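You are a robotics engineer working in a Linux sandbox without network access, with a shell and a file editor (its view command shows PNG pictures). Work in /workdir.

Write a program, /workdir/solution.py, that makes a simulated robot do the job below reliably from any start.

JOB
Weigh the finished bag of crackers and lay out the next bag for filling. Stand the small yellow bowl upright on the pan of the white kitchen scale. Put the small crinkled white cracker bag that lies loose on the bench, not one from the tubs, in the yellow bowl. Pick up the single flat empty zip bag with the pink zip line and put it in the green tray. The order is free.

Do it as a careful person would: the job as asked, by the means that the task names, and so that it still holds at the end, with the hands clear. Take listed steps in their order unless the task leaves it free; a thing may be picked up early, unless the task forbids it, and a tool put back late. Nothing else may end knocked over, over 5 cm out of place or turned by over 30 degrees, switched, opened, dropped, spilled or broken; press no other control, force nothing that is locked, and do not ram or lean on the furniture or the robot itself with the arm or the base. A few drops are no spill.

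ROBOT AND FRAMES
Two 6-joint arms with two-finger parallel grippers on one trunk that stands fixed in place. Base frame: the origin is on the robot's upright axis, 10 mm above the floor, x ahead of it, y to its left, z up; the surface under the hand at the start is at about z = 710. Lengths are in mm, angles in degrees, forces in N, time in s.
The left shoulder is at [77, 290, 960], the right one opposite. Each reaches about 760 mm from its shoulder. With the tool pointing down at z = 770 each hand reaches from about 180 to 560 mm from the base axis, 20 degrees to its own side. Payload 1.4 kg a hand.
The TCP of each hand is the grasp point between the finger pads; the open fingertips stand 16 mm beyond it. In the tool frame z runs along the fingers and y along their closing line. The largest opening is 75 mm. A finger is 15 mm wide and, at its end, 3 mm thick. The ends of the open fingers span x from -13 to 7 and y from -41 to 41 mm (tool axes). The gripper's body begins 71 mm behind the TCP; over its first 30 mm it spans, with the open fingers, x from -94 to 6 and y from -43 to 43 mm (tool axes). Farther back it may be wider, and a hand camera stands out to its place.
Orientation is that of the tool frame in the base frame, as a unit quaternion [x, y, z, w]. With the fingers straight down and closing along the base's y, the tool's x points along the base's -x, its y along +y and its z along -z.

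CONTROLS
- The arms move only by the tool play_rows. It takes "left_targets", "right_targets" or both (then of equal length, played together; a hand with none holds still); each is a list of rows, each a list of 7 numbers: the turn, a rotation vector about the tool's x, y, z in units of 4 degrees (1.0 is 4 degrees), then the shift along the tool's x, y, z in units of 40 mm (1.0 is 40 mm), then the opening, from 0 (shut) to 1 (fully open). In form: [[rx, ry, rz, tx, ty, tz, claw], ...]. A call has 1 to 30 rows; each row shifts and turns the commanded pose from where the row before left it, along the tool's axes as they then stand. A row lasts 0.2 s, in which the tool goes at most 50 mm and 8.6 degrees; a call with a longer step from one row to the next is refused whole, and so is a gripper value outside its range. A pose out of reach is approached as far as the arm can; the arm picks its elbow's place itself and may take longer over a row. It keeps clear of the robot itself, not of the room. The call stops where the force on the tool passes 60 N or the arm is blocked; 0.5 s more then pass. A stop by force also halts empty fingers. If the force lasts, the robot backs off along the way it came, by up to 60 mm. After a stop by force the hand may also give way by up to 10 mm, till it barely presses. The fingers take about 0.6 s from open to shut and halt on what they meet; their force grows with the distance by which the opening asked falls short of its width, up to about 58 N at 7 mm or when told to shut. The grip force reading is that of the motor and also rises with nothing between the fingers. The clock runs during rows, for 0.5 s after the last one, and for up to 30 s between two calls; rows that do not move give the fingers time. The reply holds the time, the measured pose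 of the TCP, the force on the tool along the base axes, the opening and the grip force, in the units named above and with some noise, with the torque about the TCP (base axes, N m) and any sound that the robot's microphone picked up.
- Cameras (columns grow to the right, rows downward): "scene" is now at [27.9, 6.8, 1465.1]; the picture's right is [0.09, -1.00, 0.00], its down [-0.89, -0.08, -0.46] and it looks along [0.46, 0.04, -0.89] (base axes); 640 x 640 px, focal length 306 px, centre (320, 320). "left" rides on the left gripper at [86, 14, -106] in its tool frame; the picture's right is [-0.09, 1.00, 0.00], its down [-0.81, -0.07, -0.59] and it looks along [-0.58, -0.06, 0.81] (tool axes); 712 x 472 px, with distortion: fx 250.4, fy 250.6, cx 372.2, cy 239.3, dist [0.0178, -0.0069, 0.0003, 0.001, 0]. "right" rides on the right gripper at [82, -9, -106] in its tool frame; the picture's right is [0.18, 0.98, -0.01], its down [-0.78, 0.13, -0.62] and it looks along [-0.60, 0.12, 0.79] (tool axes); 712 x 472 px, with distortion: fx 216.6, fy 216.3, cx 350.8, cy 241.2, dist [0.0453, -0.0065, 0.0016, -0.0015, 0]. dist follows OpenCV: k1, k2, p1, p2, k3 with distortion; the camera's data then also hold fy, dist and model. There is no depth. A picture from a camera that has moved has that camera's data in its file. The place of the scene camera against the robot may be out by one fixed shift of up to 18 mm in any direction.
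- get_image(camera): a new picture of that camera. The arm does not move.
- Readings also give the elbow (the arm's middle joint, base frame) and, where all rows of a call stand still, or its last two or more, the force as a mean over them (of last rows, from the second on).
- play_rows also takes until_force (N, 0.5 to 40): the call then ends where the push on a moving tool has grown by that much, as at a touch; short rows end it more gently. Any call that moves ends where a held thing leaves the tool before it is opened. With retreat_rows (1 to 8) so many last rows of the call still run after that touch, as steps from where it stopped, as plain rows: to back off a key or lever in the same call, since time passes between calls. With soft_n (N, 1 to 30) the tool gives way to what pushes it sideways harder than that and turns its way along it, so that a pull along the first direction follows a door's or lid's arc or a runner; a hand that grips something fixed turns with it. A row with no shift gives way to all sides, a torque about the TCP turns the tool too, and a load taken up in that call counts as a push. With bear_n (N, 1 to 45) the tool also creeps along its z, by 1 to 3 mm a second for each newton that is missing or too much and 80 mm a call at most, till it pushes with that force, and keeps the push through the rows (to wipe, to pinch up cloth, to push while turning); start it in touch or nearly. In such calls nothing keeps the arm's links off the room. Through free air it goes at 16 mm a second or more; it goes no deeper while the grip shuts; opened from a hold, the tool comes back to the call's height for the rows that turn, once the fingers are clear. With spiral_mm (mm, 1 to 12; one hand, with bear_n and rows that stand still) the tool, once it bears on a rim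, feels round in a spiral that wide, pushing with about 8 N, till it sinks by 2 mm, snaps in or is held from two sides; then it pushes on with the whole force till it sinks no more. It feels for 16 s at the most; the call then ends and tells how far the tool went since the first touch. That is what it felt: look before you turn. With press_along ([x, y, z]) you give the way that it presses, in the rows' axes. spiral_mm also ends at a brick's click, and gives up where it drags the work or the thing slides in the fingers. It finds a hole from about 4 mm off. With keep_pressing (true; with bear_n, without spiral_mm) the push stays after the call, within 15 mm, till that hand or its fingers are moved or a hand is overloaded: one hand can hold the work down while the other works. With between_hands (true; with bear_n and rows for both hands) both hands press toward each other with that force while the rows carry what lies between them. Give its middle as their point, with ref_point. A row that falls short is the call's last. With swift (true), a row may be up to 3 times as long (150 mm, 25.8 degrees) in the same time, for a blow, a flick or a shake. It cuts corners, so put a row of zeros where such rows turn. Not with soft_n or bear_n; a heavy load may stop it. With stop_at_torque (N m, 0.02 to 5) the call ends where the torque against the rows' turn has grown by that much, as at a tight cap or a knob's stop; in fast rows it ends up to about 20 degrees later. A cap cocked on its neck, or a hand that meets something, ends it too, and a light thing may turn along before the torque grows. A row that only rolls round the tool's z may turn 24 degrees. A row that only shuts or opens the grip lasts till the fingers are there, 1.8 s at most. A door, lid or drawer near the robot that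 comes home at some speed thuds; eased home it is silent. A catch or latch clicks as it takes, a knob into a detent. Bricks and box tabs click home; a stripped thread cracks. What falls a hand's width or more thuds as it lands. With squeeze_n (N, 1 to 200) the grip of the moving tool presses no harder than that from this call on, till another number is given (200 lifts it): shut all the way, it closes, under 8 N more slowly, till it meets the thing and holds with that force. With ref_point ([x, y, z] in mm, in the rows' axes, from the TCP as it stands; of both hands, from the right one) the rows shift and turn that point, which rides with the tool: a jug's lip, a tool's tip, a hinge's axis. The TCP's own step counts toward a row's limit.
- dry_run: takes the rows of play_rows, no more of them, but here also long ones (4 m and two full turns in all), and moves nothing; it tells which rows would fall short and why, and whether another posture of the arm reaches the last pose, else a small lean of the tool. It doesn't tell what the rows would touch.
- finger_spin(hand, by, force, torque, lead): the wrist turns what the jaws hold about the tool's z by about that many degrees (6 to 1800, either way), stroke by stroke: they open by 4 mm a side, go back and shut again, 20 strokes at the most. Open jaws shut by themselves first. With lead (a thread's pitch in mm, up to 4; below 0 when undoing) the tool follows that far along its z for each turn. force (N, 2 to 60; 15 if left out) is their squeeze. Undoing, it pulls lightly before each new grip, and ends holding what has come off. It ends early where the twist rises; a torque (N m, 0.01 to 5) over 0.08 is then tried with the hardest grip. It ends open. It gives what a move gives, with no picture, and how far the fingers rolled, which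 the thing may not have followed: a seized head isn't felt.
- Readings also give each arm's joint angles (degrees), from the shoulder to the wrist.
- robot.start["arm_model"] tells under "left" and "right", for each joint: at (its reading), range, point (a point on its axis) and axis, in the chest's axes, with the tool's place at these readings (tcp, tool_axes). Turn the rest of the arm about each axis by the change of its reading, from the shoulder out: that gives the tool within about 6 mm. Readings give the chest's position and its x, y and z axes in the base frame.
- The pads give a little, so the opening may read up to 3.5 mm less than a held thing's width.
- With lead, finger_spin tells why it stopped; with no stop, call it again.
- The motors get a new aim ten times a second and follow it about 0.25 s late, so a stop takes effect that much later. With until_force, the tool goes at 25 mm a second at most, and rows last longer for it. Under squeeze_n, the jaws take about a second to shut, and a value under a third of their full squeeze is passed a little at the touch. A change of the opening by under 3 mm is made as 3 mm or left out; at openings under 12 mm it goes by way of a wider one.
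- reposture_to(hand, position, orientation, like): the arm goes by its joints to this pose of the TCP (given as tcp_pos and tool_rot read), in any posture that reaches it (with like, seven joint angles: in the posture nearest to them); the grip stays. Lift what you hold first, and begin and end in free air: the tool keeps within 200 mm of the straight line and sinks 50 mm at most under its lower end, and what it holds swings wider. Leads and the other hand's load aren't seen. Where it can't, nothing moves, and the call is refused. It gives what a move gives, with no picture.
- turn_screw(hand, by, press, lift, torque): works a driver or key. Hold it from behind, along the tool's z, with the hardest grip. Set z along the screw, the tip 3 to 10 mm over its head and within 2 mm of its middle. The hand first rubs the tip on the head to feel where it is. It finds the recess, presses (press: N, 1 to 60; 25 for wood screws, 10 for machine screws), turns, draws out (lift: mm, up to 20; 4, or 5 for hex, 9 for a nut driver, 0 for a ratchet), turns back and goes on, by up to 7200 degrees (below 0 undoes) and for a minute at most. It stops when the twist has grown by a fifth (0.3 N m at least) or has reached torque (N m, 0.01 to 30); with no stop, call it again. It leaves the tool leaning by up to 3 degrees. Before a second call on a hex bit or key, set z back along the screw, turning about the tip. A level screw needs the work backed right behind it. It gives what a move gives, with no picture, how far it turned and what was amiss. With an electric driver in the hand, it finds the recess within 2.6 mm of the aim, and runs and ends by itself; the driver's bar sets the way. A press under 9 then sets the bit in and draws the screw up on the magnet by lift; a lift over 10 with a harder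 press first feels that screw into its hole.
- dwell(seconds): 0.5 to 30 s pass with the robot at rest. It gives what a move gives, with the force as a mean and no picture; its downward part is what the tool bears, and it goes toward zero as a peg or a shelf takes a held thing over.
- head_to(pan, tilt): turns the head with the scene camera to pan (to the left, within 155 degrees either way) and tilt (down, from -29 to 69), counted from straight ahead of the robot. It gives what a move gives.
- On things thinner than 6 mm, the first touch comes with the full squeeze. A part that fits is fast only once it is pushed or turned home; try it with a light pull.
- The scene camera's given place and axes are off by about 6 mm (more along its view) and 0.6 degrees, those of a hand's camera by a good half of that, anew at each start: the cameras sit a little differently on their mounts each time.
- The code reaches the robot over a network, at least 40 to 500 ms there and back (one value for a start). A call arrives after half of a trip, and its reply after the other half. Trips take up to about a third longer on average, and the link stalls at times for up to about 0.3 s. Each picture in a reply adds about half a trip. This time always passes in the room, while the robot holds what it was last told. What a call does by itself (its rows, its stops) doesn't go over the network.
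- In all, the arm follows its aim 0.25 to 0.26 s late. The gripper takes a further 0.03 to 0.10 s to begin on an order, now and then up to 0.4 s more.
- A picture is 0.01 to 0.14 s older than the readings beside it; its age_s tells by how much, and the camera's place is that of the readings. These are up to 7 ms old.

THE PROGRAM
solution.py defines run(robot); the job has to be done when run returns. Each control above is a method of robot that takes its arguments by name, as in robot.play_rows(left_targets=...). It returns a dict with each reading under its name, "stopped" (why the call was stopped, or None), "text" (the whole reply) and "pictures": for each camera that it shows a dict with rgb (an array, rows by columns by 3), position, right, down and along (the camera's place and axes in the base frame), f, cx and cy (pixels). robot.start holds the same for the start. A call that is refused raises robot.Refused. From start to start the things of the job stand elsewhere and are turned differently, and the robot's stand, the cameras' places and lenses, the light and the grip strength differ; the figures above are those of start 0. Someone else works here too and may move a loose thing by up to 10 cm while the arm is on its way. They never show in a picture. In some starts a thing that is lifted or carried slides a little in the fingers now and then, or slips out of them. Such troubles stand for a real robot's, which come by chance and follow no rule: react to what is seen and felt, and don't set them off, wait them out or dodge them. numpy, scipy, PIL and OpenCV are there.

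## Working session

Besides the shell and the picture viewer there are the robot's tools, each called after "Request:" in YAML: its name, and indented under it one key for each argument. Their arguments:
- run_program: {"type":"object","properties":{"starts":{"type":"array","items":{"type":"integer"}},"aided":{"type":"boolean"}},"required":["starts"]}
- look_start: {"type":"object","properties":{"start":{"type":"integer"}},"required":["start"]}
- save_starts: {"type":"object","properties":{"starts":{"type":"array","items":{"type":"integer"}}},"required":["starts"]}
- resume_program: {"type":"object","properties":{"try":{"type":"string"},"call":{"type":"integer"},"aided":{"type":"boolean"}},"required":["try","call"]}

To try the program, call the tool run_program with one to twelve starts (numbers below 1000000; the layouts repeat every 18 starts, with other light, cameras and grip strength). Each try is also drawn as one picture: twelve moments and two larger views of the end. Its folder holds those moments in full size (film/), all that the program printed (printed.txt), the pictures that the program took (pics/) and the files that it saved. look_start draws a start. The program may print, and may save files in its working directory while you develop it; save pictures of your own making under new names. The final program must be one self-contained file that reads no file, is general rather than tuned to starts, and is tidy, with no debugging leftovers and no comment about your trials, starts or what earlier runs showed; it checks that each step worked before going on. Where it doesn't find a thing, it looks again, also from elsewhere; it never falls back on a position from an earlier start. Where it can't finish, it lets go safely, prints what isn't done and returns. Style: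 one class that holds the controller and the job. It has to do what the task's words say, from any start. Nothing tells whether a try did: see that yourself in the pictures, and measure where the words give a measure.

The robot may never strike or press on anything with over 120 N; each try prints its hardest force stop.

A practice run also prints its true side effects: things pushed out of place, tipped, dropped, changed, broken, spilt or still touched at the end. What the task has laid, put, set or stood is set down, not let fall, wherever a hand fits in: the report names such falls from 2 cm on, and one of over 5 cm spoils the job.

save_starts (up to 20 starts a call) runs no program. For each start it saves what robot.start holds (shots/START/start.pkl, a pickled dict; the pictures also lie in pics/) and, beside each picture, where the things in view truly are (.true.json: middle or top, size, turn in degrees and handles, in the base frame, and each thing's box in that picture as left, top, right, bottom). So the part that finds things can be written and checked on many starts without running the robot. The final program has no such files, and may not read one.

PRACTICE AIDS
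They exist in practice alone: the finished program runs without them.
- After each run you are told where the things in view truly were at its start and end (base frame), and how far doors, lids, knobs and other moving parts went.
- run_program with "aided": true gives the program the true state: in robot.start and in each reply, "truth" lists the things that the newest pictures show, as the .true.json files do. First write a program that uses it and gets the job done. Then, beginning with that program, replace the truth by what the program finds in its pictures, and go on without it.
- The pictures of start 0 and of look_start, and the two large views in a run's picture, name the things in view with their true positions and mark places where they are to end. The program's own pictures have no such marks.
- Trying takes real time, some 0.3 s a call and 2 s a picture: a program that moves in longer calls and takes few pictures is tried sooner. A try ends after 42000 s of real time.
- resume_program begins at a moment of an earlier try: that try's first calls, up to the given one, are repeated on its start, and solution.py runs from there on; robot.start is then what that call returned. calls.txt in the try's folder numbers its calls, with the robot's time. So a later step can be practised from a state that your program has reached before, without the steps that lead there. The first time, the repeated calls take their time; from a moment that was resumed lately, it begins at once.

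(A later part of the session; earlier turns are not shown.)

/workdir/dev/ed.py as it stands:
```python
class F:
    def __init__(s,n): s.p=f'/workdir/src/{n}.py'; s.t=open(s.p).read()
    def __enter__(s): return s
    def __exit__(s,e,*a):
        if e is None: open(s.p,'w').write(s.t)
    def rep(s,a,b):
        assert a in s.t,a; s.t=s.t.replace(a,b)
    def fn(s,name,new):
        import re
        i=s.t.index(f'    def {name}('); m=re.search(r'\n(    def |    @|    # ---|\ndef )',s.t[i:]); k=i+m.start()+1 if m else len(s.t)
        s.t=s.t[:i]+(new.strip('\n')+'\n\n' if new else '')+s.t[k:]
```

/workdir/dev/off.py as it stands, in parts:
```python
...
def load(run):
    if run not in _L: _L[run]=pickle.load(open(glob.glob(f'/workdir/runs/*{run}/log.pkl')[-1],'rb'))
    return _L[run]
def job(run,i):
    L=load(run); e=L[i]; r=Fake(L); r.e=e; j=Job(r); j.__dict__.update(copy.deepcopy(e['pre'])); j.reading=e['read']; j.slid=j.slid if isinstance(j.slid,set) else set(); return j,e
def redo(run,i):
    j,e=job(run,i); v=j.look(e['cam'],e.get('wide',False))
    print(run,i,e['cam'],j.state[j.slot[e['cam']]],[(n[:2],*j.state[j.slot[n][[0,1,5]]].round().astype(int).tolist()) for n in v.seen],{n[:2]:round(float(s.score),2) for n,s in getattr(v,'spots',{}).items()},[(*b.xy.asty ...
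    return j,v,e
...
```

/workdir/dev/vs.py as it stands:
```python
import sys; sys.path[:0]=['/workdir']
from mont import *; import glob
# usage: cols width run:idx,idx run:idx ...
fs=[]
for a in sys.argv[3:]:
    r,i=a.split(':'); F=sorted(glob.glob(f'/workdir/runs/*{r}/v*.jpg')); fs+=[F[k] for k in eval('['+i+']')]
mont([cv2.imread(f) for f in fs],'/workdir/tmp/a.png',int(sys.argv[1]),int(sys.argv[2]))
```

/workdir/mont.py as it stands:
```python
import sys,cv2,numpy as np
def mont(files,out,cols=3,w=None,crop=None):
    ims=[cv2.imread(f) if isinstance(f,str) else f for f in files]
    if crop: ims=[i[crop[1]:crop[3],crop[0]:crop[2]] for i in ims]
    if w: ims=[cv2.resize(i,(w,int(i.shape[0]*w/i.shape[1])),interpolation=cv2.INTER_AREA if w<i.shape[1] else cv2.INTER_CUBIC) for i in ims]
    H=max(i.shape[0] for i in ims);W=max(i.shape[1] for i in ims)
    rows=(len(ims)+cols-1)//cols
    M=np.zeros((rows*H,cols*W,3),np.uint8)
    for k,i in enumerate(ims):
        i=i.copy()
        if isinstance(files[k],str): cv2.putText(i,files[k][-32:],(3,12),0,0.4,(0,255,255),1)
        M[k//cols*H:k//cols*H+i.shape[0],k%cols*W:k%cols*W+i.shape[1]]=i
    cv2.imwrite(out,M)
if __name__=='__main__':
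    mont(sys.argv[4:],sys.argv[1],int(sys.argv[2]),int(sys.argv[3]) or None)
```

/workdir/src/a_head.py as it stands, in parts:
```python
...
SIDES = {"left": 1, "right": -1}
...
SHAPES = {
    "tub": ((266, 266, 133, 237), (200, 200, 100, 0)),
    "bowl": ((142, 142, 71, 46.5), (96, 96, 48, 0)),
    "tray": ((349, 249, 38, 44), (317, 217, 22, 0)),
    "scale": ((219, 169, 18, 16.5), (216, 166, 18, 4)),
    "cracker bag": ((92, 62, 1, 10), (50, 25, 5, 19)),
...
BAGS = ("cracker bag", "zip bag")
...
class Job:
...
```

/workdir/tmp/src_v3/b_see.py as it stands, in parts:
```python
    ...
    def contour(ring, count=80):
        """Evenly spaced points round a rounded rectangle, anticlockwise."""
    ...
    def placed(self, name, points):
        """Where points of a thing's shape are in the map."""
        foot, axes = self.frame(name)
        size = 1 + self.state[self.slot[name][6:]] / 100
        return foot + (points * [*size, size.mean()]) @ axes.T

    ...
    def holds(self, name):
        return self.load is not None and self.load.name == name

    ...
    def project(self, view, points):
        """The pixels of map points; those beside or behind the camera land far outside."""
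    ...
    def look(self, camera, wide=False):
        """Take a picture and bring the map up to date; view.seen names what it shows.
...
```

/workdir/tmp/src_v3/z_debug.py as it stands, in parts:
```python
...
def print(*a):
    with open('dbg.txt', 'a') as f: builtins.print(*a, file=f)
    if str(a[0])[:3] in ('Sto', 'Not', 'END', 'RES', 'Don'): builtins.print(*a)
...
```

```bash
cd /workdir && cut -c1-190 runs/033_start2019/dbg.txt | grep -v 'dry:' | head -90; python3 dev/vs.py 3 520 033_start2019:0,1,2,3,4,5,6,8,10
```

```text
  mv l [270. 460. 285.] [-0.  0. -0.] x1 err [-1.5 -0.2  0.6] [ 0.5 -0.1  0.2] F[-4. -4. -4.] g75.0
MOUNT left [ 2.  -2.4 -2. ]
  mv r [ 270. -460.  285.] [-0.  0. -0.] x1 err [-2.9  0.1 -0.5] [-0.1  0.5 -0.3] F[-4.  3. -3.] g75.0
MOUNT right [-1.  0.  1.]
8 LOOK 0 scene z721 e[ 1.6 -0.1 -2.8  0.1 -0.  -0. ] bo(227,88,-90) tu(673,79,-90) sc(518,245,-43) tr(618,-290,-50) cr(432,-21,-75) zi(496,-121,83)
PLAN cracker bag left cost 6.5 off [ 0.   0.  19.5] ypr [-75.  24.   0.] loc [-0. 24. -0.] {'be': 49, 'cr': 6} 2.7s
  mv l [423.  12.  97.] [-75.  24.   0.] x1 err [-1.2  2.5  6.4] [-0.4  0.1  0.6] F[-5.  4.  0.] g75.0
15 LOOK 1 left z721 e[0. 0. 0. 0. 0. 0.] zi(513,-180,150 h4 t0,0)
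Stopped a step: the cracker bag is not where it was
  mv l [270. 460. 279.] [-0.  0. -0.] x1 err [ 7.4 -3.3 -5.5] [-0.1 -0.5 -1.1] F[-3. -3. -4.] g75.0
21 LOOK 2 scene z722 e[ 1.3 -0.3 -3.   0.1 -0.1 -0. ] bo(227,88,-90) tu(673,79,-90) sc(519,245,-43) tr(618,-290,-50) cr(432,-21,-76) zi(496,-121,83)
PLAN cracker bag left cost 7.5 off [ 0.   0.  19.5] ypr [-76.  24.   0.] loc [-0. 24. -0.] {'be': 49, 'cr': 6} 2.1s
  mv l [424.  13.  97.] [-76.  24.   0.] x1 err [1.2 4.1 3.5] [0.2 0.1 1. ] F[-6.  5.  0.] g75.0
28 LOOK 3 left z733 e[ 3.9  6.9 -4.8  3.8  3.2  0.1] cr(426,-33,-76) zi(490,-132,82)
  mv l [429.  24. 101.] [-74.  19.   2.] x2 err [-1.2  0.4 -2.6] [ 0.2  0.4 -0.1] F[ 4. -2. -2.] g75.0
  mv l [417.   1.  97.] [-76.  24.  -0.] x1 err [ 3.5 -1.7  4.4] [-0.5 -0.6 -0.4] F[ 9. -4. -1.] g75.0
35 LOOK 4 left z733 e[ 4.7  8.5 -7.5  4.3  3.4  0. ] cr(425,-33,-76) zi(490,-132,82)
  mv l [423. -22.  45.] [-76.  24.  -0.] x2 err [ 0.1 -0.6  2.5] [-0.4 -0.2 -0.1] F[-4.  4.  2.] g75.0
38 LOOK 5 left z733 e[ 5.3  8.5 -7.3  4.2  3.4 -0.1] cr(425,-33,-76) zi(489,-132,82)
  mv l [425. -33.  20.] [-76.  24.  -0.] x3 err [ 1.3 -1.1  0.3] [-0.3 -0.1 -0.1] F[-2.  4.  1.] g75.0
  fingers 44.0 44.2 0.3
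  mv l [427. -35.  47.] [-75.  24.  -0.] x2 err [-0.1 -0.3  0.4] [ 0.2 -0.1  0. ] F[ 1. -1. -2.] g44.2
49 LOOK 6 scene z733 e[-4.1 -9.6  4.9  0.  -0.1 -0.2] bo(222,77,-90) tu(666,67,-90) tr(610,-301,-51)
49 LOOK 7 left z733 e[ 5.3  8.5 -7.4  4.2  3.4 -0.2]
  mv l [427. -35.  80.] [-75.  24.  -1.] x1 err [ 0.4  0.2 -1.5] [-0.2 -0.  -0. ] F[ 1. -1. -3.] g44.2
  mv l [325.  21.  83.] [-83.  30.   0.] x2 err [-0.9 -1.5  1.7] [-0.5 -0.  -0.2] F[ 4. -2. -0.] g44.2
57 LOOK 8 scene z733 e[-4.3 -9.7  4.8  0.1 -0.2 -0.2] bo(222,77,-89) tu(666,67,-90) tr(610,-301,-51) zi(490,-132,82)
57 LOOK 9 left z733 e[  3.3   9.6 -10.1   4.7   2.6   0.7] bo(222,77,-89) zi(489,-132,82)
  mv l [222.  77.  83.] [-90.  36.   0.] x1 err [ 0.3  0.9 -0.7] [ 0.5 -0.1  0. ] F[ 2. -2.  1.] g44.2
63 LOOK 10 scene z733 e[ -3.5 -10.4   5.1   0.1  -0.1  -0.2] tu(666,66,-90) sc(513,232,-43) tr(609,-301,-51) zi(489,-132,82)
63 LOOK 11 left z733 e[ 6.8  9.  -9.5  5.1  2.9  0.2] bo(222,77,-89) zi(490,-132,82)
Stopped a step: there is no clear way to the bowl
63 LOOK 12 left z733 e[ 6.9  8.9 -9.6  5.1  2.9  0.2] bo(222,77,-89) zi(490,-132,82)
  mv l [353.   9.  84.] [-91.  35.   0.] x1 err [-2.3 -2.9  4.1] [-0.8 -0.9 -0.4] F[-4.  2.  1.] g44.2
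  mv l [351.   7.  21.] [-91.  36.  -1.] x1 err [ 1.7 -1.2  3.2] [0. 0. 0.] F[-2.  0.  4.] g44.2
  fingers 64.0 64.2 0.0
  mv l [352.  32.  60.] [-91.  36.  -0.] x1 err [ 0.1  0.2 -6.1] [ 0.1  0.6 -0.1] F[ 1. -2. -2.] g64.2
  mv l [352.  32. 105.] [-91.  36.   0.] x1 err [-3.7  2.4 -3.8] [ 0.5  0.6 -0.1] F[-1.  1. -4.] g64.2
  mv l [270. 460. 267.] [-0.  0. -0.] x1 err [-0.1 -1.8  0.2] [-0.8 -1.1 -0.6] F[-1. -3. -2.] g64.2
88 LOOK 13 scene z733 e[ -4.1 -11.    5.1   0.2  -0.1  -0.2] bo(222,77,-89) tu(666,67,-91) sc(513,233,-43) tr(610,-301,-51) cr(350,3,-94) zi(490,-132,82)
PLAN bowl left cost 1.7 off [-44.5  44.5  40. ] ypr [-44.   0.  30.] loc [45.  0. 30.] {'tr': 55, 'bo': -12} 2.4s
  mv l [295. 154. 113.] [-44.   0.  30.] x1 err [0.2 4.6 0.6] [0.7 0.2 0.9] F[-2.  2.  1.] g32.2
94 LOOK 14 left z733 e[ 6.8  8.9 -9.5  5.1  2.9  0.2] sc(513,233,-43)
Stopped a step: the bowl is not where it was
  mv l [270. 460. 267.] [-0.  0. -0.] x1 err [ 4.8 -2.4 -4.3] [-0.9 -0.3 -0.8] F[-3. -3. -4.] g32.2
99 LOOK 15 scene z733 e[ -4.3 -11.    5.1   0.2  -0.2  -0.2] bo(222,77,-89) tu(666,67,-91) sc(513,233,-43) tr(610,-301,-51) cr(350,2,-94) zi(490,-132,82)
PLAN bowl left cost 2.7 off [-44.5  44.5  40. ] ypr [-44.   0.  30.] loc [45.  0. 30.] {'tr': 56, 'bo': -12} 2.2s
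  mv l [296. 153. 113.] [-44.   0.  30.] x1 err [0.8 5.3 1.2] [0.8 0.4 0.7] F[-4.  2.  0.] g32.2
105 LOOK 16 left z733 e[ 6.8  8.9 -9.5  5.1  2.9  0.2] sc(513,233,-43)
Stopped a step: the bowl is not where it was
  mv l [270. 460. 267.] [-0.  0. -0.] x1 err [ 1.5 -2.9 -6.7] [-0.8  0.1 -0.4] F[-4. -6. -4.] g32.2
110 LOOK 17 scene z733 e[ -4.4 -11.    5.1   0.2  -0.2  -0.2] bo(222,77,-89) tu(666,67,-91) sc(513,233,-43) tr(610,-301,-51) cr(350,3,-94) zi(490,-132,82)
PLAN cracker bag right cost 8.8 off [12.   0.  19.5] ypr [86. 24. -0.] loc [180.  24.  -0.] {'be': 49, 'bo': 20, 'cr': 6} 3.9s
  mv r [347. -44.  97.] [86. 24. -0.] x1 err [ 1.6 -3.1  3.5] [-0.3 -0.1 -0.5] F[-6. -5. -0.] g75.0
117 LOOK 18 right z732 e[-0.9 -4.4  1.7 -0.3 -2.6  1.2] bo(222,80,-88) sc(514,235,-43) cr(347,2,-95)
  mv r [345. -21.  45.] [85. 24. -0.] x1 err [0.6 1.5 1.7] [ 0.3 -0.3  0.3] F[-5. -5.  2.] g75.0
121 LOOK 19 right z732 e[-0.6 -4.1  2.1 -0.6 -2.7  1.3] bo(222,80,-89) sc(514,235,-43) cr(346,3,-95)
  mv r [345.  -9.  19.] [85. 24. -0.] x1 err [0.2 0.2 1.5] [ 0.   0.3 -0.1] F[-2. -3.  2.] g75.0
  fingers 44.0 44.1 0.9
  mv r [347.  -7.  47.] [85. 25.  0.] x2 err [ 0.9 -0.3  0.4] [-0.1  0.1 -0.1] F[ 5.  3. -3.] g44.1
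129 LOOK 20 scene z732 e[-4.2 -8.4  3.2  0.2 -0.2 -0.2] bo(222,80,-89) tu(667,69,-91) sc(514,235,-43)
129 LOOK 21 right z732 e[-0.1 -4.2  1.7 -0.9 -2.7  1.5] bo(222,80,-89) sc(514,235,-43)
  mv r [348.  -7.  81.] [85. 24.  0.] x1 err [-0.9  0.  -0.2] [ 0.2 -0.3  0.1] F[ 1. -0. -3.] g44.1
  mv r [289.  32.  84.] [110.  30.  -1.] x1 err [2.  0.3 2.7] [-0.2 -0.4 -0.4] F[-2. -2. -2.] g44.1
136 LOOK 22 scene z732 e[-4.3 -8.7  3.2  0.2 -0.2 -0.2] bo(222,80,-89) tu(667,69,-91) sc(514,235,-43) tr(628,-322,-50)
136 LOOK 23 right z732 e[ 2.  -2.2  1.5 -0.5 -3.2  1.8] bo(222,80,-89) sc(514,235,-43)
  mv r [231.  71.  84.] [135.  36.  -0.] x1 err [1.1 1.  5.7] [ 0.5 -0.6 -0. ] F[-3. -5. -1.] g44.1
142 LOOK 24 scene z732 e[-4.2 -8.9  3.1  0.2 -0.2 -0.2] tu(667,69,-91) sc(514,235,-43) tr(610,-299,-50)
142 LOOK 25 right z732 e[-0.9  1.1  1.3 -1.  -5.2  1.6] bo(223,79,-89)
  mv r [231.  71.  58.] [135.  36.  -0.] x1 err [-2.8  2.1  1.7] [-0.1 -0.   0.9] F[-2. -1.  1.] g44.1
  mv r [231.  71.  32.] [135.  36.  -0.] x1 err [0.  3.  1.8] [ 0.5 -0.4  0.3] F[-3. -4.  3.] g44.1
  fingers 64.0 64.1 0.1
  mv r [250.  54.  68.] [135.  36.   1.] x2 err [1.5 0.5 1.5] [ 0.1 -0.  -0.1] F[-2. -1. -0.] g64.1
  mv r [252.  55. 105.] [135.  36.   1.] x1 err [ 0.  -0.7 -1.5] [-0.1  0.   0.1] F[-1.  0. -1.] g64.1
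  mv r [ 270. -460.  268.] [-0.  0. -0.] x1 err [-1.3  0.8 -4.5] [ 1.6 -0.7  0.4] F[-2.  1. -1.] g64.1
159 LOOK 26 scene z732 e[-4.1 -8.9  2.7  0.2 -0.2 -0.2] bo(224,75,-89) tu(666,69,-91) sc(513,235,-43) tr(610,-298,-51) cr(227,76,-50 h9 t0,0) zi(490,-129,82)
PLAN bowl left cost 4.0 off [-44.5  44.5  40. ] ypr [-44.   0.  30.] loc [45.  0. 30.] {'tr': 58, 'bo': -12, 'cr': 23} 2.3s
  mv l [297. 151. 113.] [-44.   0.  30.] x1 err [-2.1  4.7  0.9] [0.4 0.1 0.6] F[-5.  1.  1.] g32.2
165 LOOK 27 left z732 e[  7.4  10.9 -10.6   5.    3.    0.3] sc(513,235,-43) cr(235,102,-50 h9 t0,0)
Stopped a step: the bowl is not where it was
  mv l [270. 460. 268.] [-0.  0. -0.] x1 err [ 4.3 -3.6 -1.9] [-0.6 -0.1 -0.8] F[-3. -6. -4.] g32.2
170 LOOK 28 scene z732 e[-4.1 -8.9  2.7  0.2 -0.2 -0.2] bo(224,75,-89) tu(666,69,-91) sc(513,235,-43) tr(610,-297,-51) cr(227,76,-50 h9 t0,0) zi(490,-129,82)
PLAN bowl left cost 4.1 off [-31.5  54.6  40. ] ypr [-59.  24.  30.] loc [30. 24. 30.] {'bo': -13, 'cr': 22} 2.3s
  mv l [293. 157. 107.] [-59.  24.  30.] x1 err [ 1.4  4.7 -1. ] [0.9 0.2 0.8] F[-3.  1.  2.] g32.2
176 LOOK 29 left z732 e[  7.4  10.9 -10.5   5.    3.    0.3] sc(513,235,-43) cr(232,108,-30 h9 t0,0)
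Stopped a step: the bowl is not where it was
  mv l [270. 460. 268.] [-0.  0. -0.] x1 err [ 2.9 -1.5 -3.4] [-0.6 -0.2 -1.4] F[-5. -5. -4.] g32.2
180 LOOK 30 scene z732 e[-4.2 -8.9  2.7  0.2 -0.2 -0.2] bo(224,75,-89) tu(666,69,-91) sc(513,235,-43) tr(610,-297,-51) cr(224,79,-50 h9 t0,0) zi(490,-129,82)
PLAN zip bag SLIDE right cost 2.1 off [ 4.5  4.8 16.4] ypr [58. 10. 22.] loc [-24.  10.  22.] {'tr': 25, 'tu': 40} 8.4s
  mv r [ 451. -120.   93.] [58. 10. 22.] x1 err [-3.3 -4.6 -0.7] [ 0.5  0.9 -0.8] F[-7. -4.  1.] g0.0
```

View /workdir/tmp/a.png

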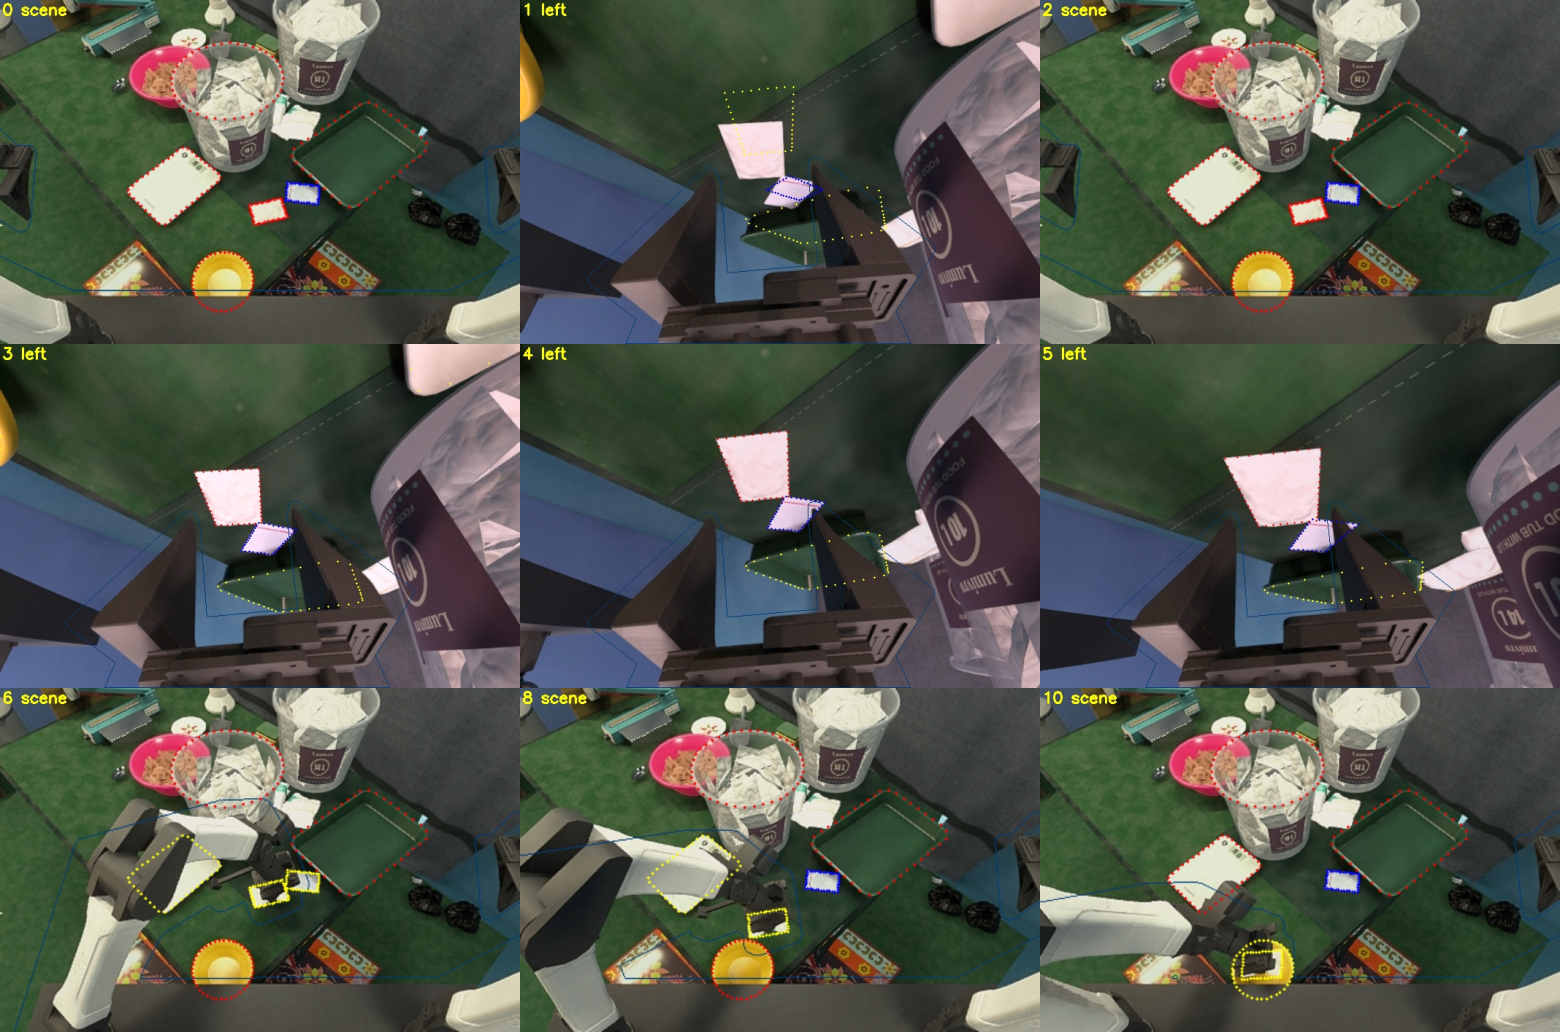

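```bash
cd /workdir && cat dev/off.py; python3 dev/vs.py 3 520 033_start2019:11,14,27,29,25,-4
```

```text
import sys; sys.path[:0]=['/workdir','/workdir/dev']
import pickle,glob,time,numpy as np,cv2
from mont import mont
exec(''.join(open(f'/workdir/src/{n}.py').read() for n in('a_head','b_see','c_move','d_job')))
np.set_printoptions(precision=1,suppress=True,linewidth=200)
def truth(T):
    o={}
    for k,n in(('bowl','small yellow bowl'),('scale','kitchen scale'),('cracker bag','fresh cracker bag')): o[k]=np.array([*T[n]['centre'][:2],T[n].get('yaw',0)+90])
    C=np.array(T['empty zip bag']['own_corners']); e=C[2]+C[3]-C[0]-C[1]; o['zip bag']=np.array([*C.mean(0)[:2],np.degrees(np.arctan2(e[1],e[0]))])
    t=T['green tray']; o['tray']=np.array([*t.get('top',t.get('centre'))[:2],t.get('yaw',0)])
    return o,T['small yellow bowl']['foot_top_z'][0]
class Fake:
    def __init__(s,L): s.start=L[0]['read']
    def get_image(s,camera): return {'pictures':{camera:s.e['pic']}}
def draw(j,v,rgb):
    im=rgb[:,:,::-1].copy(); im[v.hidden]=im[v.hidden]//2+np.uint8([60,0,0])
    for n in j.known:
        for r in SHAPES[n][:1+(n=='tub')]:
            for u in j.project(v,j.placed(n,j.contour(r)))[::2]: cv2.circle(im,tuple(u.round().astype(int).tolist()),1,((0,0,255) if n!='zip bag' else (255,0,0)) if n in v.seen else (0,255,255),-1)
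    return im
def replay(f,cb):
    L=pickle.load(open(f,'rb'))['log']; r=Fake(L); j=Job(r)
    for i,e in enumerate(L):
        r.e=e; j.reading=e['read']; v=j.look(e['cam']); cb(j,v,e,i,L)
import copy
def truth_fit(j,v,T,z):
    k=copy.copy(j); k.state=j.state.copy(); c=k.slot[v.camera]
    names=[n for n in T if n!='tray']; ref=[n for n in v.seen if n in names]
    if ref: k.state[c[:2]]+=np.mean([T[n][:2]-k.state[k.slot[n][:2]] for n in ref],0)
    k.state[c[2]]+=z-k.state[0]; k.state[0]=z
    for n in T: k.state[k.slot[n]]=[*T[n][:2],0,0,0,T[n][2],0,0]
    for span in(10,7,5,3,3,3):
        cover={n:k.silhouette(v,n,1) for n in list(T)+['tub']}; H=np.diag([.003]*3+[.03]*3); g=-H@k.state[c]
        for n in names:
            fo=k.edges(v,n,np.any([v.hidden]+[cover[o] for o in cover if o!=n and n!='bowl'],0),span)
            if len(fo[0])<5: continue
            m=k.misfit(v,n,*fo); J=np.zeros((len(m),6))
            for a,i in enumerate(c):
                k.state[i]+=.01; J[:,a]=(k.misfit(v,n,*fo)-m)/.01; k.state[i]-=.01
            w=1/(1+(m/span*4)**2); H+=J.T*w@J; g-=J.T*w@m
        k.state[c]+=np.linalg.solve(H,g)
    return k
_L={}
def load(run):
    if run not in _L: _L[run]=pickle.load(open(glob.glob(f'/workdir/runs/*{run}/log.pkl')[-1],'rb'))
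    return _L[run]
def job(run,i):
    L=load(run); e=L[i]; r=Fake(L); r.e=e; j=Job(r); j.__dict__.update(copy.deepcopy(e['pre'])); j.reading=e['read']; j.slid=j.slid if isinstance(j.slid,set) else set(); return j,e
def redo(run,i):
    j,e=job(run,i); v=j.look(e['cam'],e.get('wide',False))
    print(run,i,e['cam'],j.state[j.slot[e['cam']]],[(n[:2],*j.state[j.slot[n][[0,1,5]]].round().astype(int).tolist()) for n in v.seen],{n[:2]:round(float(s.score),2) for n,s in getattr(v,'spots',{}).items()},[(*b.xy.astype(int).tolist(),b.yaw,round(float(b.score),2),round(float(b.pink),3)) for b in v.bags])
    return j,v,e
def masks(v):
    m=np.zeros((*v.white.shape,3),np.uint8); m[v.green]=(0,90,0); m[v.yellow]=(0,220,220); m[v.white]=255; return m
```

View /workdir/tmp/a.png

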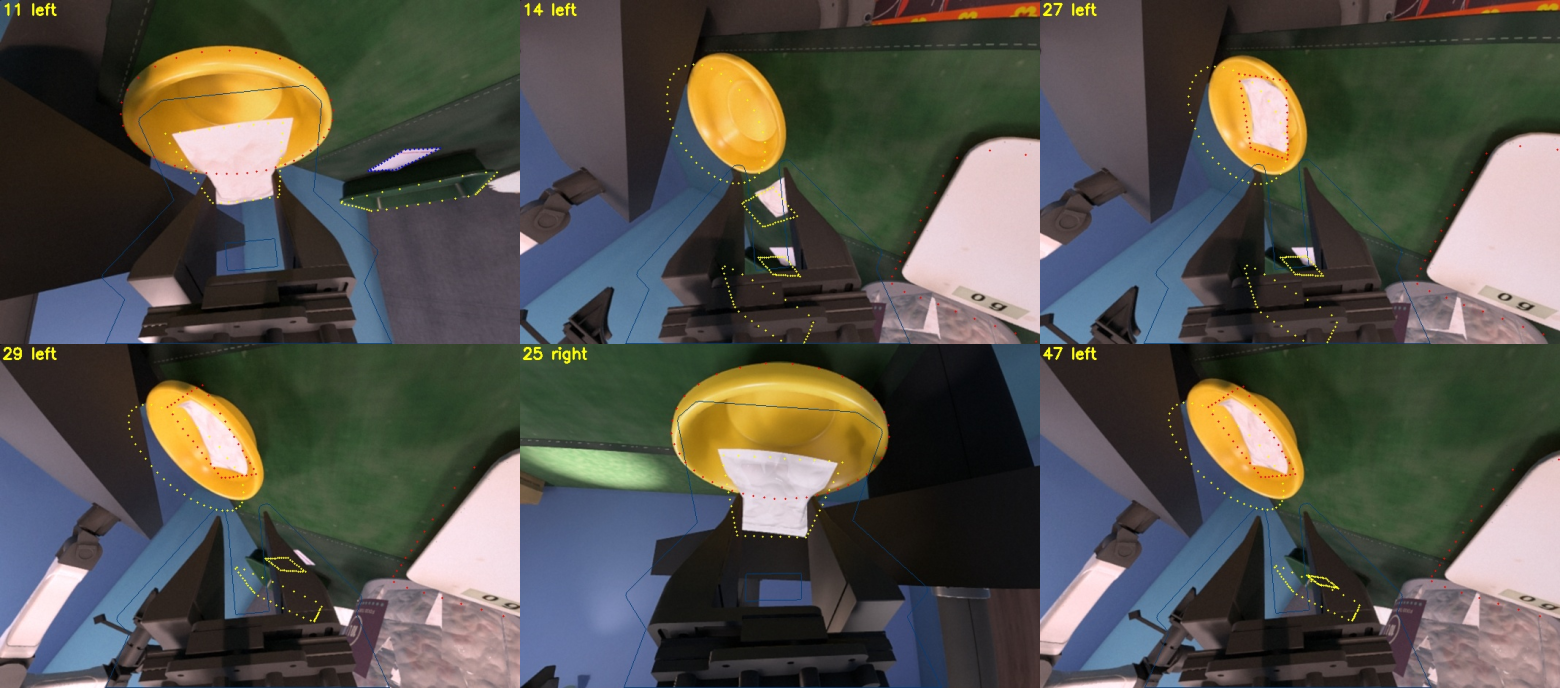

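```bash
cd /workdir; cat > tmp/e1.py <<'E'
exec(open('/workdir/dev/off.py').read())
import os
rows=[]
for f in sorted(glob.glob('/workdir/runs/0[23]*/log.pkl')):
    r=f.split('/')[-2]
    if int(r[:3])<20: continue
    L=pickle.load(open(f,'rb'))
    for i,e in enumerate(L[:-1]):
        c=e['cam']
        if c=='scene': continue
        s=e['pre']['slot'][c]; a=e['pre']['state'][s]; b=L[i+1]['pre']['state'][s]; sd=np.sqrt(np.diag(L[i+1]['pre']['cov'])[s])
        rows.append(dict(run=r,i=i,cam=c,a=a,b=b,sd=sd,R=Rotation.from_quat(e['read'][c+'_tool_rot']).as_matrix(),p=np.array(e['read'][c+'_tcp_pos']),q=e['read'].get(c+'_joint angles'),load=e['pre']['load'] and e['pre']['load'].name))
pickle.dump(rows,open('/workdir/tmp/err.pkl','wb'))
d=np.array([np.linalg.norm((r['b']-r['a'])[3:5]) for r in rows]); print(len(d),np.percentile(d,[50,90,99]),np.sort(d)[-25:])
for i in (1,14,27,29):
    for t in ((0,0),(5,0),(-5,0),(0,5),(0,-5),(-5,-5)):
        j,e=job('033_start2019',i); j.state[j.slot['left'][3:5]]+=t; t0=time.time(); v=j.look('left'); print(i,t,j.state[j.slot['left']],v.seen,{n[:2]:round(float(s.score),2) for n,s in v.spots.items()},round(time.time()-t0,1))
E
python3 tmp/e1.py
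```

```text
1186 [0.3 2.2 4.5] [4.1 4.2 4.2 4.2 4.2 4.3 4.3 4.3 4.3 4.3 4.4 4.5 4.5 4.6 4.6 4.6 4.7 4.7 5.  5.  5.5 5.9 6.  6.  6.2]
1 (0, 0) [0. 0. 0. 0. 0. 0.] ['zip bag'] {'bo': 0.08, 'sc': 0.03} 1.7
1 (5, 0) [ 3.6  6.5 -4.6  4.   3.2  0.1] ['cracker bag', 'zip bag'] {'bo': 0.08, 'sc': 0.05} 2.9
1 (-5, 0) [ 0.  0.  0. -5.  0.  0.] [] {'bo': 0.09, 'sc': 0.03} 1.4
1 (0, 5) [ 3.8  6.6 -4.7  3.7  3.6  0.1] ['cracker bag', 'zip bag'] {'bo': 0.08, 'sc': 0.05} 3.0
1 (0, -5) [ 1.5  0.4  0.8 -1.1 -6.8  0.3] ['zip bag'] {'bo': 0.07, 'sc': 0.01} 1.6
1 (-5, -5) [ 0.  0.  0. -5. -5.  0.] [] {'bo': 0.07, 'sc': 0.01} 1.4
14 (0, 0) [ 6.8  8.9 -9.5  5.1  2.9  0.2] ['scale'] {'bo': 0.04, 'sc': 0.6} 1.4
14 (5, 0) [ 6.1  5.2 -7.9  8.3  2.8 -1.8] ['scale'] {'bo': 0.0, 'sc': 0.57} 3.8
14 (-5, 0) [ 1.1 -3.5  7.8  2.8  3.1  0.6] ['bowl', 'scale', 'cracker bag', 'zip bag'] {'bo': 0.9, 'sc': 0.61} 2.9
14 (0, 5) [ 1.2 -3.4  8.4  3.6  3.9  1.7] ['bowl', 'scale', 'cracker bag'] {'bo': 0.91, 'sc': 0.68} 2.7
14 (0, -5) [ 6.7  8.8 -9.   5.  -2.1  0.1] ['scale', 'cracker bag'] {'bo': 0.0, 'sc': 0.6} 1.5
14 (-5, -5) [  4.5   8.7 -11.3   0.8   0.2  -1.2] ['scale', 'cracker bag', 'zip bag'] {'bo': 0.21, 'sc': 0.57} 2.9
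27 (0, 0) [  7.4  10.9 -10.6   5.    3.    0.3] ['scale', 'cracker bag'] {'bo': 0.02, 'sc': 0.59} 1.4
27 (5, 0) [ 6.6  6.6 -8.8  7.9  2.8 -2. ] ['scale', 'cracker bag'] {'bo': 0.0, 'sc': 0.55} 3.7
27 (-5, 0) [ 1.3 -0.8  6.5  3.3  3.4  1.4] ['bowl', 'scale', 'cracker bag'] {'bo': 0.83, 'sc': 0.62} 2.9
27 (0, 5) [ 1.7 -1.1  6.9  3.7  3.8  1.7] ['bowl', 'scale', 'cracker bag'] {'bo': 0.83, 'sc': 0.65} 2.7
27 (0, -5) [  7.4  10.9 -10.6   5.   -2.    0.3] ['scale', 'cracker bag'] {'bo': 0.0, 'sc': 0.58} 1.5
27 (-5, -5) [  7.4  10.9 -10.6   0.   -2.    0.3] ['scale', 'cracker bag'] {'bo': 0.21, 'sc': 0.55} 1.5
29 (0, 0) [  7.4  10.9 -10.5   5.    3.    0.3] ['scale', 'cracker bag'] {'bo': 0.01, 'sc': 0.44} 1.3
29 (5, 0) [  7.4  10.9 -10.5  10.    3.    0.3] ['scale', 'cracker bag'] {'bo': 0.0, 'sc': 0.43} 1.3
29 (-5, 0) [ 0.6 -3.   3.9  3.3  4.2  1.6] ['bowl', 'scale', 'cracker bag'] {'bo': 0.83, 'sc': 0.46} 2.6
29 (0, 5) [  7.4  10.9 -10.5   5.    8.    0.3] ['scale', 'cracker bag'] {'bo': 0.21, 'sc': 0.37} 1.3
29 (0, -5) [  7.4  10.9 -10.5   5.   -2.    0.3] ['scale', 'cracker bag'] {'bo': 0.0, 'sc': 0.41} 1.3
29 (-5, -5) [  7.4  10.9 -10.5   0.   -2.    0.3] ['scale', 'cracker bag'] {'bo': 0.17, 'sc': 0.39} 1.2
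```

```bash
cd /workdir && python3 - <<'E'
import sys; sys.path.insert(0,'dev')
from ed import F
with F('b_see') as f:
    f.rep('''    def find_display(self, view):''','''    def align(self, view):
        """Guess a hand's reading error: the one that lays the map's outlines on their colours."""
        index, spread = self.slot[view.camera], np.repeat([9.0, 3.0], 3)
        expected = best = self.state[index]
        probes = []
        for name in ("bowl", "scale", *BAGS):
            if name in self.known and not self.holds(name):
                colour = view.yellow if name == "bowl" else view.white
                rings = self.contour(SHAPES[name][0], 32) * [[[0.8, 0.8, 1]], [[1.2, 1.2, 1]]]
                probes.append((self.placed(name, rings), np.float32(np.where(view.hidden, 0, 2 * colour - 1))))

        def match(error):
            self.state[index] = error
            score = -0.02 * np.sum(((error - expected) / spread) ** 2)
            for rings, image in probes:
                inner, outer = cv2.remap(image, np.float32(self.project(view, rings)), None, cv2.INTER_NEAREST)
                score += np.mean((inner > 0) & (outer < 0))
            return score

        for width, trials in zip((1.2, 0.6, 0.3), np.random.default_rng(0).normal(size=(3, 400, 6))):
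            best = max([best, *(best + width * spread * trials)], key=match)
        self.state[index] = best

    def find_display(self, view):''')
    f.rep('''        things = np.concatenate([self.slot[name] for name in SHAPES])
        for _ in range(3):''','''        things = np.concatenate([self.slot[name] for name in SHAPES])
        if camera in SIDES:
            self.align(view)
        for _ in range(3):''')
E
cat > tmp/e2.py <<'E'
exec(open('/workdir/dev/off.py').read())
al=Job.align
def align(s,v):
    t=time.time(); al(s,v); print('  al',s.state[s.slot[v.camera]],round(time.time()-t,2))
Job.align=align
for i in (1,14,27,29): redo('033_start2019',i)
E
python3 tmp/e2.py;  cut -c1-190 runs/033_start121/dbg.txt | sed -n '/PLAN bowl/,/PLAN zip/p'
```

```text
  al [  0.8  10.5 -19.6   4.7  -3.    0.7] 0.22
033_start2019 1 left [ 3.6  6.4 -4.8  3.8  3.2  0.1] [('cr', 425, -34, -76), ('zi', 489, -133, 82)] {'bo': 0.08, 'sc': 0.05} [(426, -39, -70, 0.7, 0.009), (486, -126, 80, 0.74, 0.073)]
  al [3.6 2.1 6.6 2.6 2.2 0.7] 0.23
033_start2019 14 left [ 1.2 -3.7  8.7  3.1  2.9  0.5] [('bo', 222, 77, -91), ('sc', 513, 233, -43), ('cr', 349, 2, -93), ('zi', 490, -131, 82)] {'bo': 0.86, 'sc': 0.59} [(354, -3, -90, 0.41, 0.004), (489, -132, 80, 0.34, 0.004)]
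  al [ 6.6 -0.3  9.7  3.7  3.   0.9] 0.22
033_start2019 27 left [ 1.5 -1.3  7.4  3.7  3.5  1.4] [('bo', 224, 75, -91), ('sc', 513, 235, -43), ('cr', 229, 75, -50)] {'bo': 0.83, 'sc': 0.56} [(225, 63, -50, 0.93, 0.007), (489, -117, 80, 0.24, 0.004)]
  al [ 5.9 -8.8 10.8  6.5  3.4 -1.1] 0.23
033_start2019 29 left [ 0.6 -3.4  4.7  3.6  4.2  1.5] [('bo', 224, 75, -89), ('sc', 513, 235, -43), ('cr', 225, 73, -50)] {'bo': 0.84, 'sc': 0.46} [(222, 54, -50, 0.84, 0.01)]
PLAN bowl left cost 5.5 off [-44.5  44.5  40. ] ypr [-46.  12.  30.] loc [45. 12. 30.] {'cr': 10, 'bo': -13, 'tu': 48} 2.0s
  mv l [314. 167. 112.] [-46.  12.  30.] x1 err [ 1.3  7.5 -1.3] [0.5 0.4 1.3] F[-5.  2.  2.] g32.1
78 LOOK 10 left z732 e[-2.6 -8.9  1.3  1.   0.6 -0.3] bo(251,81,-91) sc(454,288,-49) cr(259,80,-80 h9 t0,0) zi(458,-106,83)
  mv l [303. 139.  63.] [-46.  12.  30.] x2 err [-2.7 -0.2 -1.2] [ 0.1  0.4 -0.1] F[2. 1. 1.] g32.1
84 LOOK 11 left z732 e[-1.7 -7.6  0.5  1.3  0.5 -0.4] bo(251,81,-92) sc(454,287,-49) cr(259,74,-80 h9 t0,0) zi(458,-106,83)
  mv l [297. 124.  39.] [-47.  12.  30.] x1 err [ 1.4  0.8 -0.2] [ 0.3 -0.3  0.1] F[1. 1. 3.] g32.1
  fingers 0 8.9 29.2
  mv l [296. 124.  68.] [-47.  12.  30.] x1 err [-4.   0.8 -6.6] [ 0.1  0.7 -0.1] F[ 0.  0. -2.] g8.2
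91 LOOK 12 scene z732 e[ 2.1 -0.   1.9  0.4 -0.  -0.2] tu(633,95,-90) tr(590,-293,-43) cr(255,88,-80 h31 t0,0) zi(458,-106,83)
91 LOOK 13 left z732 e[-1.7 -7.6  0.5  1.3  0.6 -0.4] cr(255,104,-80 h31 t0,0)
  bowl [254.1  85.6  10.5   7.6  -5.5] off [-43.8  44.5  41.3]
  mv l [292. 125. 101.] [-46.  11.  31.] x1 err [ 1.1 -1.   0.6] [0.2 0.3 0. ] F[-2.  2. -1.] g7.0
  mv l [343. 204.  96.] [-33.  13.  34.] x1 err [1.  0.2 5.9] [ 0.4 -0.9  0. ] F[-4. -2. -0.] g6.1
99 LOOK 14 scene z732 e[ 2.1 -0.1  1.9  0.4 -0.  -0.2] tu(633,95,-90) sc(454,288,-49) tr(590,-293,-43) zi(458,-106,83)
99 LOOK 15 left z732 e[-1.5 -9.1  1.6  0.   0.8 -1.5] sc(454,288,-49)
  bowl [323.3 184.4  33.1  35.5  -9.6] off [-39.   48.2  41.8]
  mv l [344. 203. 141.] [-35.  14.  34.] x1 err [-1.   0.2 -7.4] [-0.   1.1 -0. ] F[-1. -0. -3.] g6.1
  mv l [388. 283. 109.] [-25.  27.  50.] x1 err [ 1.3 -0.6  5.6] [ 0.6 -1.  -0.2] F[-3. -3.  0.] g6.1
108 LOOK 16 scene z732 e[ 2.1 -0.1  1.9  0.4 -0.  -0.2] tu(633,95,-90) sc(454,288,-49) tr(590,-293,-43) zi(458,-106,83)
108 LOOK 17 left z732 e[ -0.2 -13.9   1.1  -0.5   0.6  -0.8] sc(454,288,-49) zi(458,-105,83)
  bowl [382.6 232.7  54.3  18.6  -2.1] off [-37.8  49.2  41.9]
  mv l [434. 364.  84.] [-22.  44.  66.] x1 err [-1.3 -0.5 -0.7] [ 0.4 -0.1 -0.4] F[-3. -6.  1.] g6.1
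114 LOOK 18 scene z732 e[ 1.8 -0.8  2.   0.4 -0.  -0.1] tu(633,95,-90) sc(454,289,-49) tr(591,-292,-43) zi(458,-105,83)
114 LOOK 19 left z732 e[  1.  -16.4   2.3  -0.6   0.2  -0.8] sc(454,289,-49)
  bowl [452.  301.4  41.7   2.2 -13.2] off [-36.4  49.6  43.8]
  mv l [434. 361.  96.] [-24.  45.  66.] x2 err [ 1.   0.2 -0.7] [-0.2 -0.1  0.1] F[ 4.  6. -4.] g6.1
  mv l [419. 360.  86.] [22. 11. 70.] x1 err [ 2.5 -1.2  3.2] [-0.8 -0.8  0.1] F[ 2.  3. -3.] g5.7
123 LOOK 20 scene z732 e[ 1.6 -1.   2.1  0.4 -0.  -0. ] tu(633,96,-90) sc(454,289,-49) tr(591,-292,-43) zi(458,-105,83)
123 LOOK 21 left z732 e[  3.9 -17.1   0.6  -1.    1.1  -0.4] sc(453,289,-49)
  bowl [450.1 305.   39.5   4.    1.8] off [-36.6  50.2  43.5]
  mv l [405. 353.  86.] [34.  9. 75.] x1 err [-0.6  0.7 -2.2] [0.7 1.1 0.4] F[ 3.  3. -6.] g5.7
129 LOOK 22 scene z732 e[ 1.5 -1.2  2.   0.4 -0.   0. ] tu(633,96,-90) sc(453,289,-49) tr(591,-292,-43) zi(458,-105,83)
129 LOOK 23 left z732 e[  4.  -17.1   0.7  -1.    1.1  -0.4] sc(453,289,-49)
  bowl [440.5 304.1  38.2   0.7   1. ] off [-36.4  50.4  44.1]
  mv l [405. 353.  74.] [34.  9. 75.] x2 err [ 1.3  2.1 -0.2] [ 0.2 -0.5  0.2] F[-2. -5.  2.] g5.7
  mv l [405. 353.  62.] [34.  9. 75.] x1 err [ 1.3 -0.2  2.5] [-0.1 -0.4  0. ] F[-1. -3.  2.] g5.7
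  fingers 32.0 31.7 0.2
  mv l [376. 384.  76.] [34.  9. 76.] x1 err [-1.2 -1.5 -1.5] [ 0.3  0.4 -0.5] F[-0. -3.  2.] g31.7
  mv l [375. 383. 105.] [34.  8. 75.] x1 err [-1.1 -0.9 -4.9] [-0.7  0.5 -0.2] F[ 0. -2. -1.] g31.7
  mv l [270. 460. 268.] [-0.  0. -0.] x1 err [-2.4  0.6 -1.1] [-0.5 -0.7  0.9] F[ 3.  2. -0.] g31.7
146 LOOK 24 scene z732 e[ 1.4 -1.4  2.3  0.4 -0.   0. ] bo(454,293,83 h18 t0,-0) tu(633,96,-90) sc(453,289,-49) tr(591,-292,-43) cr(457,292,-170 h27 t0,0) zi(458,-105,83)
PLAN zip bag right cost 3.6 off [11.  11.8 17.7] ypr [-7. 20.  0.] loc [-90.  20.  -0.] {'be': 55, 'tr': 19, 'tu': 41} 3.6s
```

```bash
cd /workdir && python3 dev/vs.py 3 520 033_start121:11,13,15,17,19,23; for d in runs/026_* runs/029_* runs/033_*; do echo $d $(grep 'PLAN bowl' $d/dbg.txt | tail -1 | grep -o 'loc [^]]*') $(grep -A0 'fingers 0 ' $d/dbg.txt | head -1) $(grep '^  bowl' $d/dbg.txt | sed 's/.*bowl \[//; s/\].*//' | awk '{printf "%.0f ", sqrt($4*$4+$5*$5)}'); done
```

```text
runs/026_start36 loc [45. 12. 30. fingers 0 8.1 34.5 3 3 1 0 0
runs/026_start37 loc [45. 0. 30. fingers 0 8.6 30.7 3 4 3 1
runs/026_start40 loc [105. 12. -30. fingers 0 8.7 30.5 2 2 3 1
runs/026_start41 loc [90. 0. 30. fingers 0 8.7 28.3 1 1 1 0
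runs/026_start42 loc [45. 12. 30. fingers 0 9.0 28.5 4 3 2 2 1 2
runs/026_start44 loc [75. 0. 30. fingers 0 8.8 30.8 1 1 1 1
runs/026_start45 loc [75. 0. 30. fingers 0 8.8 28.3 1 1 7 4 0
runs/026_start46 loc [60. 0. 30. fingers 0 8.6 34.2 3 3 1 1
runs/026_start47 loc [45. 0. 30. fingers 0 8.5 30.8 2 3 3 1
runs/026_start56 loc [60. 0. 30. fingers 0 8.7 31.7 3 3 6 1
runs/026_start57 loc [60. 0. 30. fingers 0 9.0 28.6 4 11 8 1 2 1
runs/026_start66 loc [75. 0. 30. fingers 0 8.8 24.9 1 1 0 1
runs/029_start108 loc [60. 0. 30. fingers 0 8.6 23.3 6 3 1
runs/029_start109 loc [45. 12. 30. fingers 0 8.7 30.8 3 2 2
runs/029_start110 loc [75. 12. 30. fingers 0 8.1 28.9 2 12 3 1
runs/029_start111 loc [30. 12. 30. fingers 0 8.6 29.7 2 5 3 3
runs/029_start112 loc [90. 0. 30. fingers 0 8.7 30.2 10 9 5 2
runs/029_start113 loc [105. 0. 30. fingers 0 8.8 28.2 3 1 1
runs/029_start114 loc [90. 0. 30. fingers 0 8.8 28.2 4 2 3 1
runs/029_start115 loc [ 45. 0. -30. fingers 0 8.9 28.3 2 1 2
runs/029_start116 loc [90. 0. 30. fingers 0 8.7 34.5 4 3 2
runs/029_start117 loc [75. 0. 30. fingers 0 9.0 31.3 4 3 0
runs/029_start118 loc [45. 12. 30. fingers 0 8.5 34.7 2 1 0
runs/029_start119 loc [45. 0. 30. fingers 0 8.9 30.8 3 2 1
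runs/033_start120 loc [120. 0. 30. fingers 0 8.8 28.3 5 3 2
runs/033_start121 loc [45. 12. 30. fingers 0 8.9 29.2 9 37 19 13 4 1
runs/033_start122 loc [75. 0. 30. fingers 0 8.7 32.3 5 4 0
runs/033_start123 loc [30. 12. 30. fingers 0 8.5 33.2 2 2 2 1
runs/033_start124 loc [75. 0. 30. fingers 0 8.7 25.0 2 2 1
runs/033_start125 loc [45. 0. 30. fingers 0 8.5 29.7 3 3 3
runs/033_start2016 loc [45. 12. 30. fingers 0 8.4 35.0 3 2 1 1
runs/033_start2017 loc [30. 12. 30. fingers 0 8.2 34.6 2 2 2
runs/033_start2018 loc [60. 12. 30. fingers 0 8.6 33.6 4 2 2 1
runs/033_start2019 loc [45. 0. 30.
runs/033_start2020 loc [60. 0. 30. fingers 0 9.0 32.5 3 1 2 1
runs/033_start2021 loc [90. 0. 30. fingers 0 8.8 29.2 3 2 1
```

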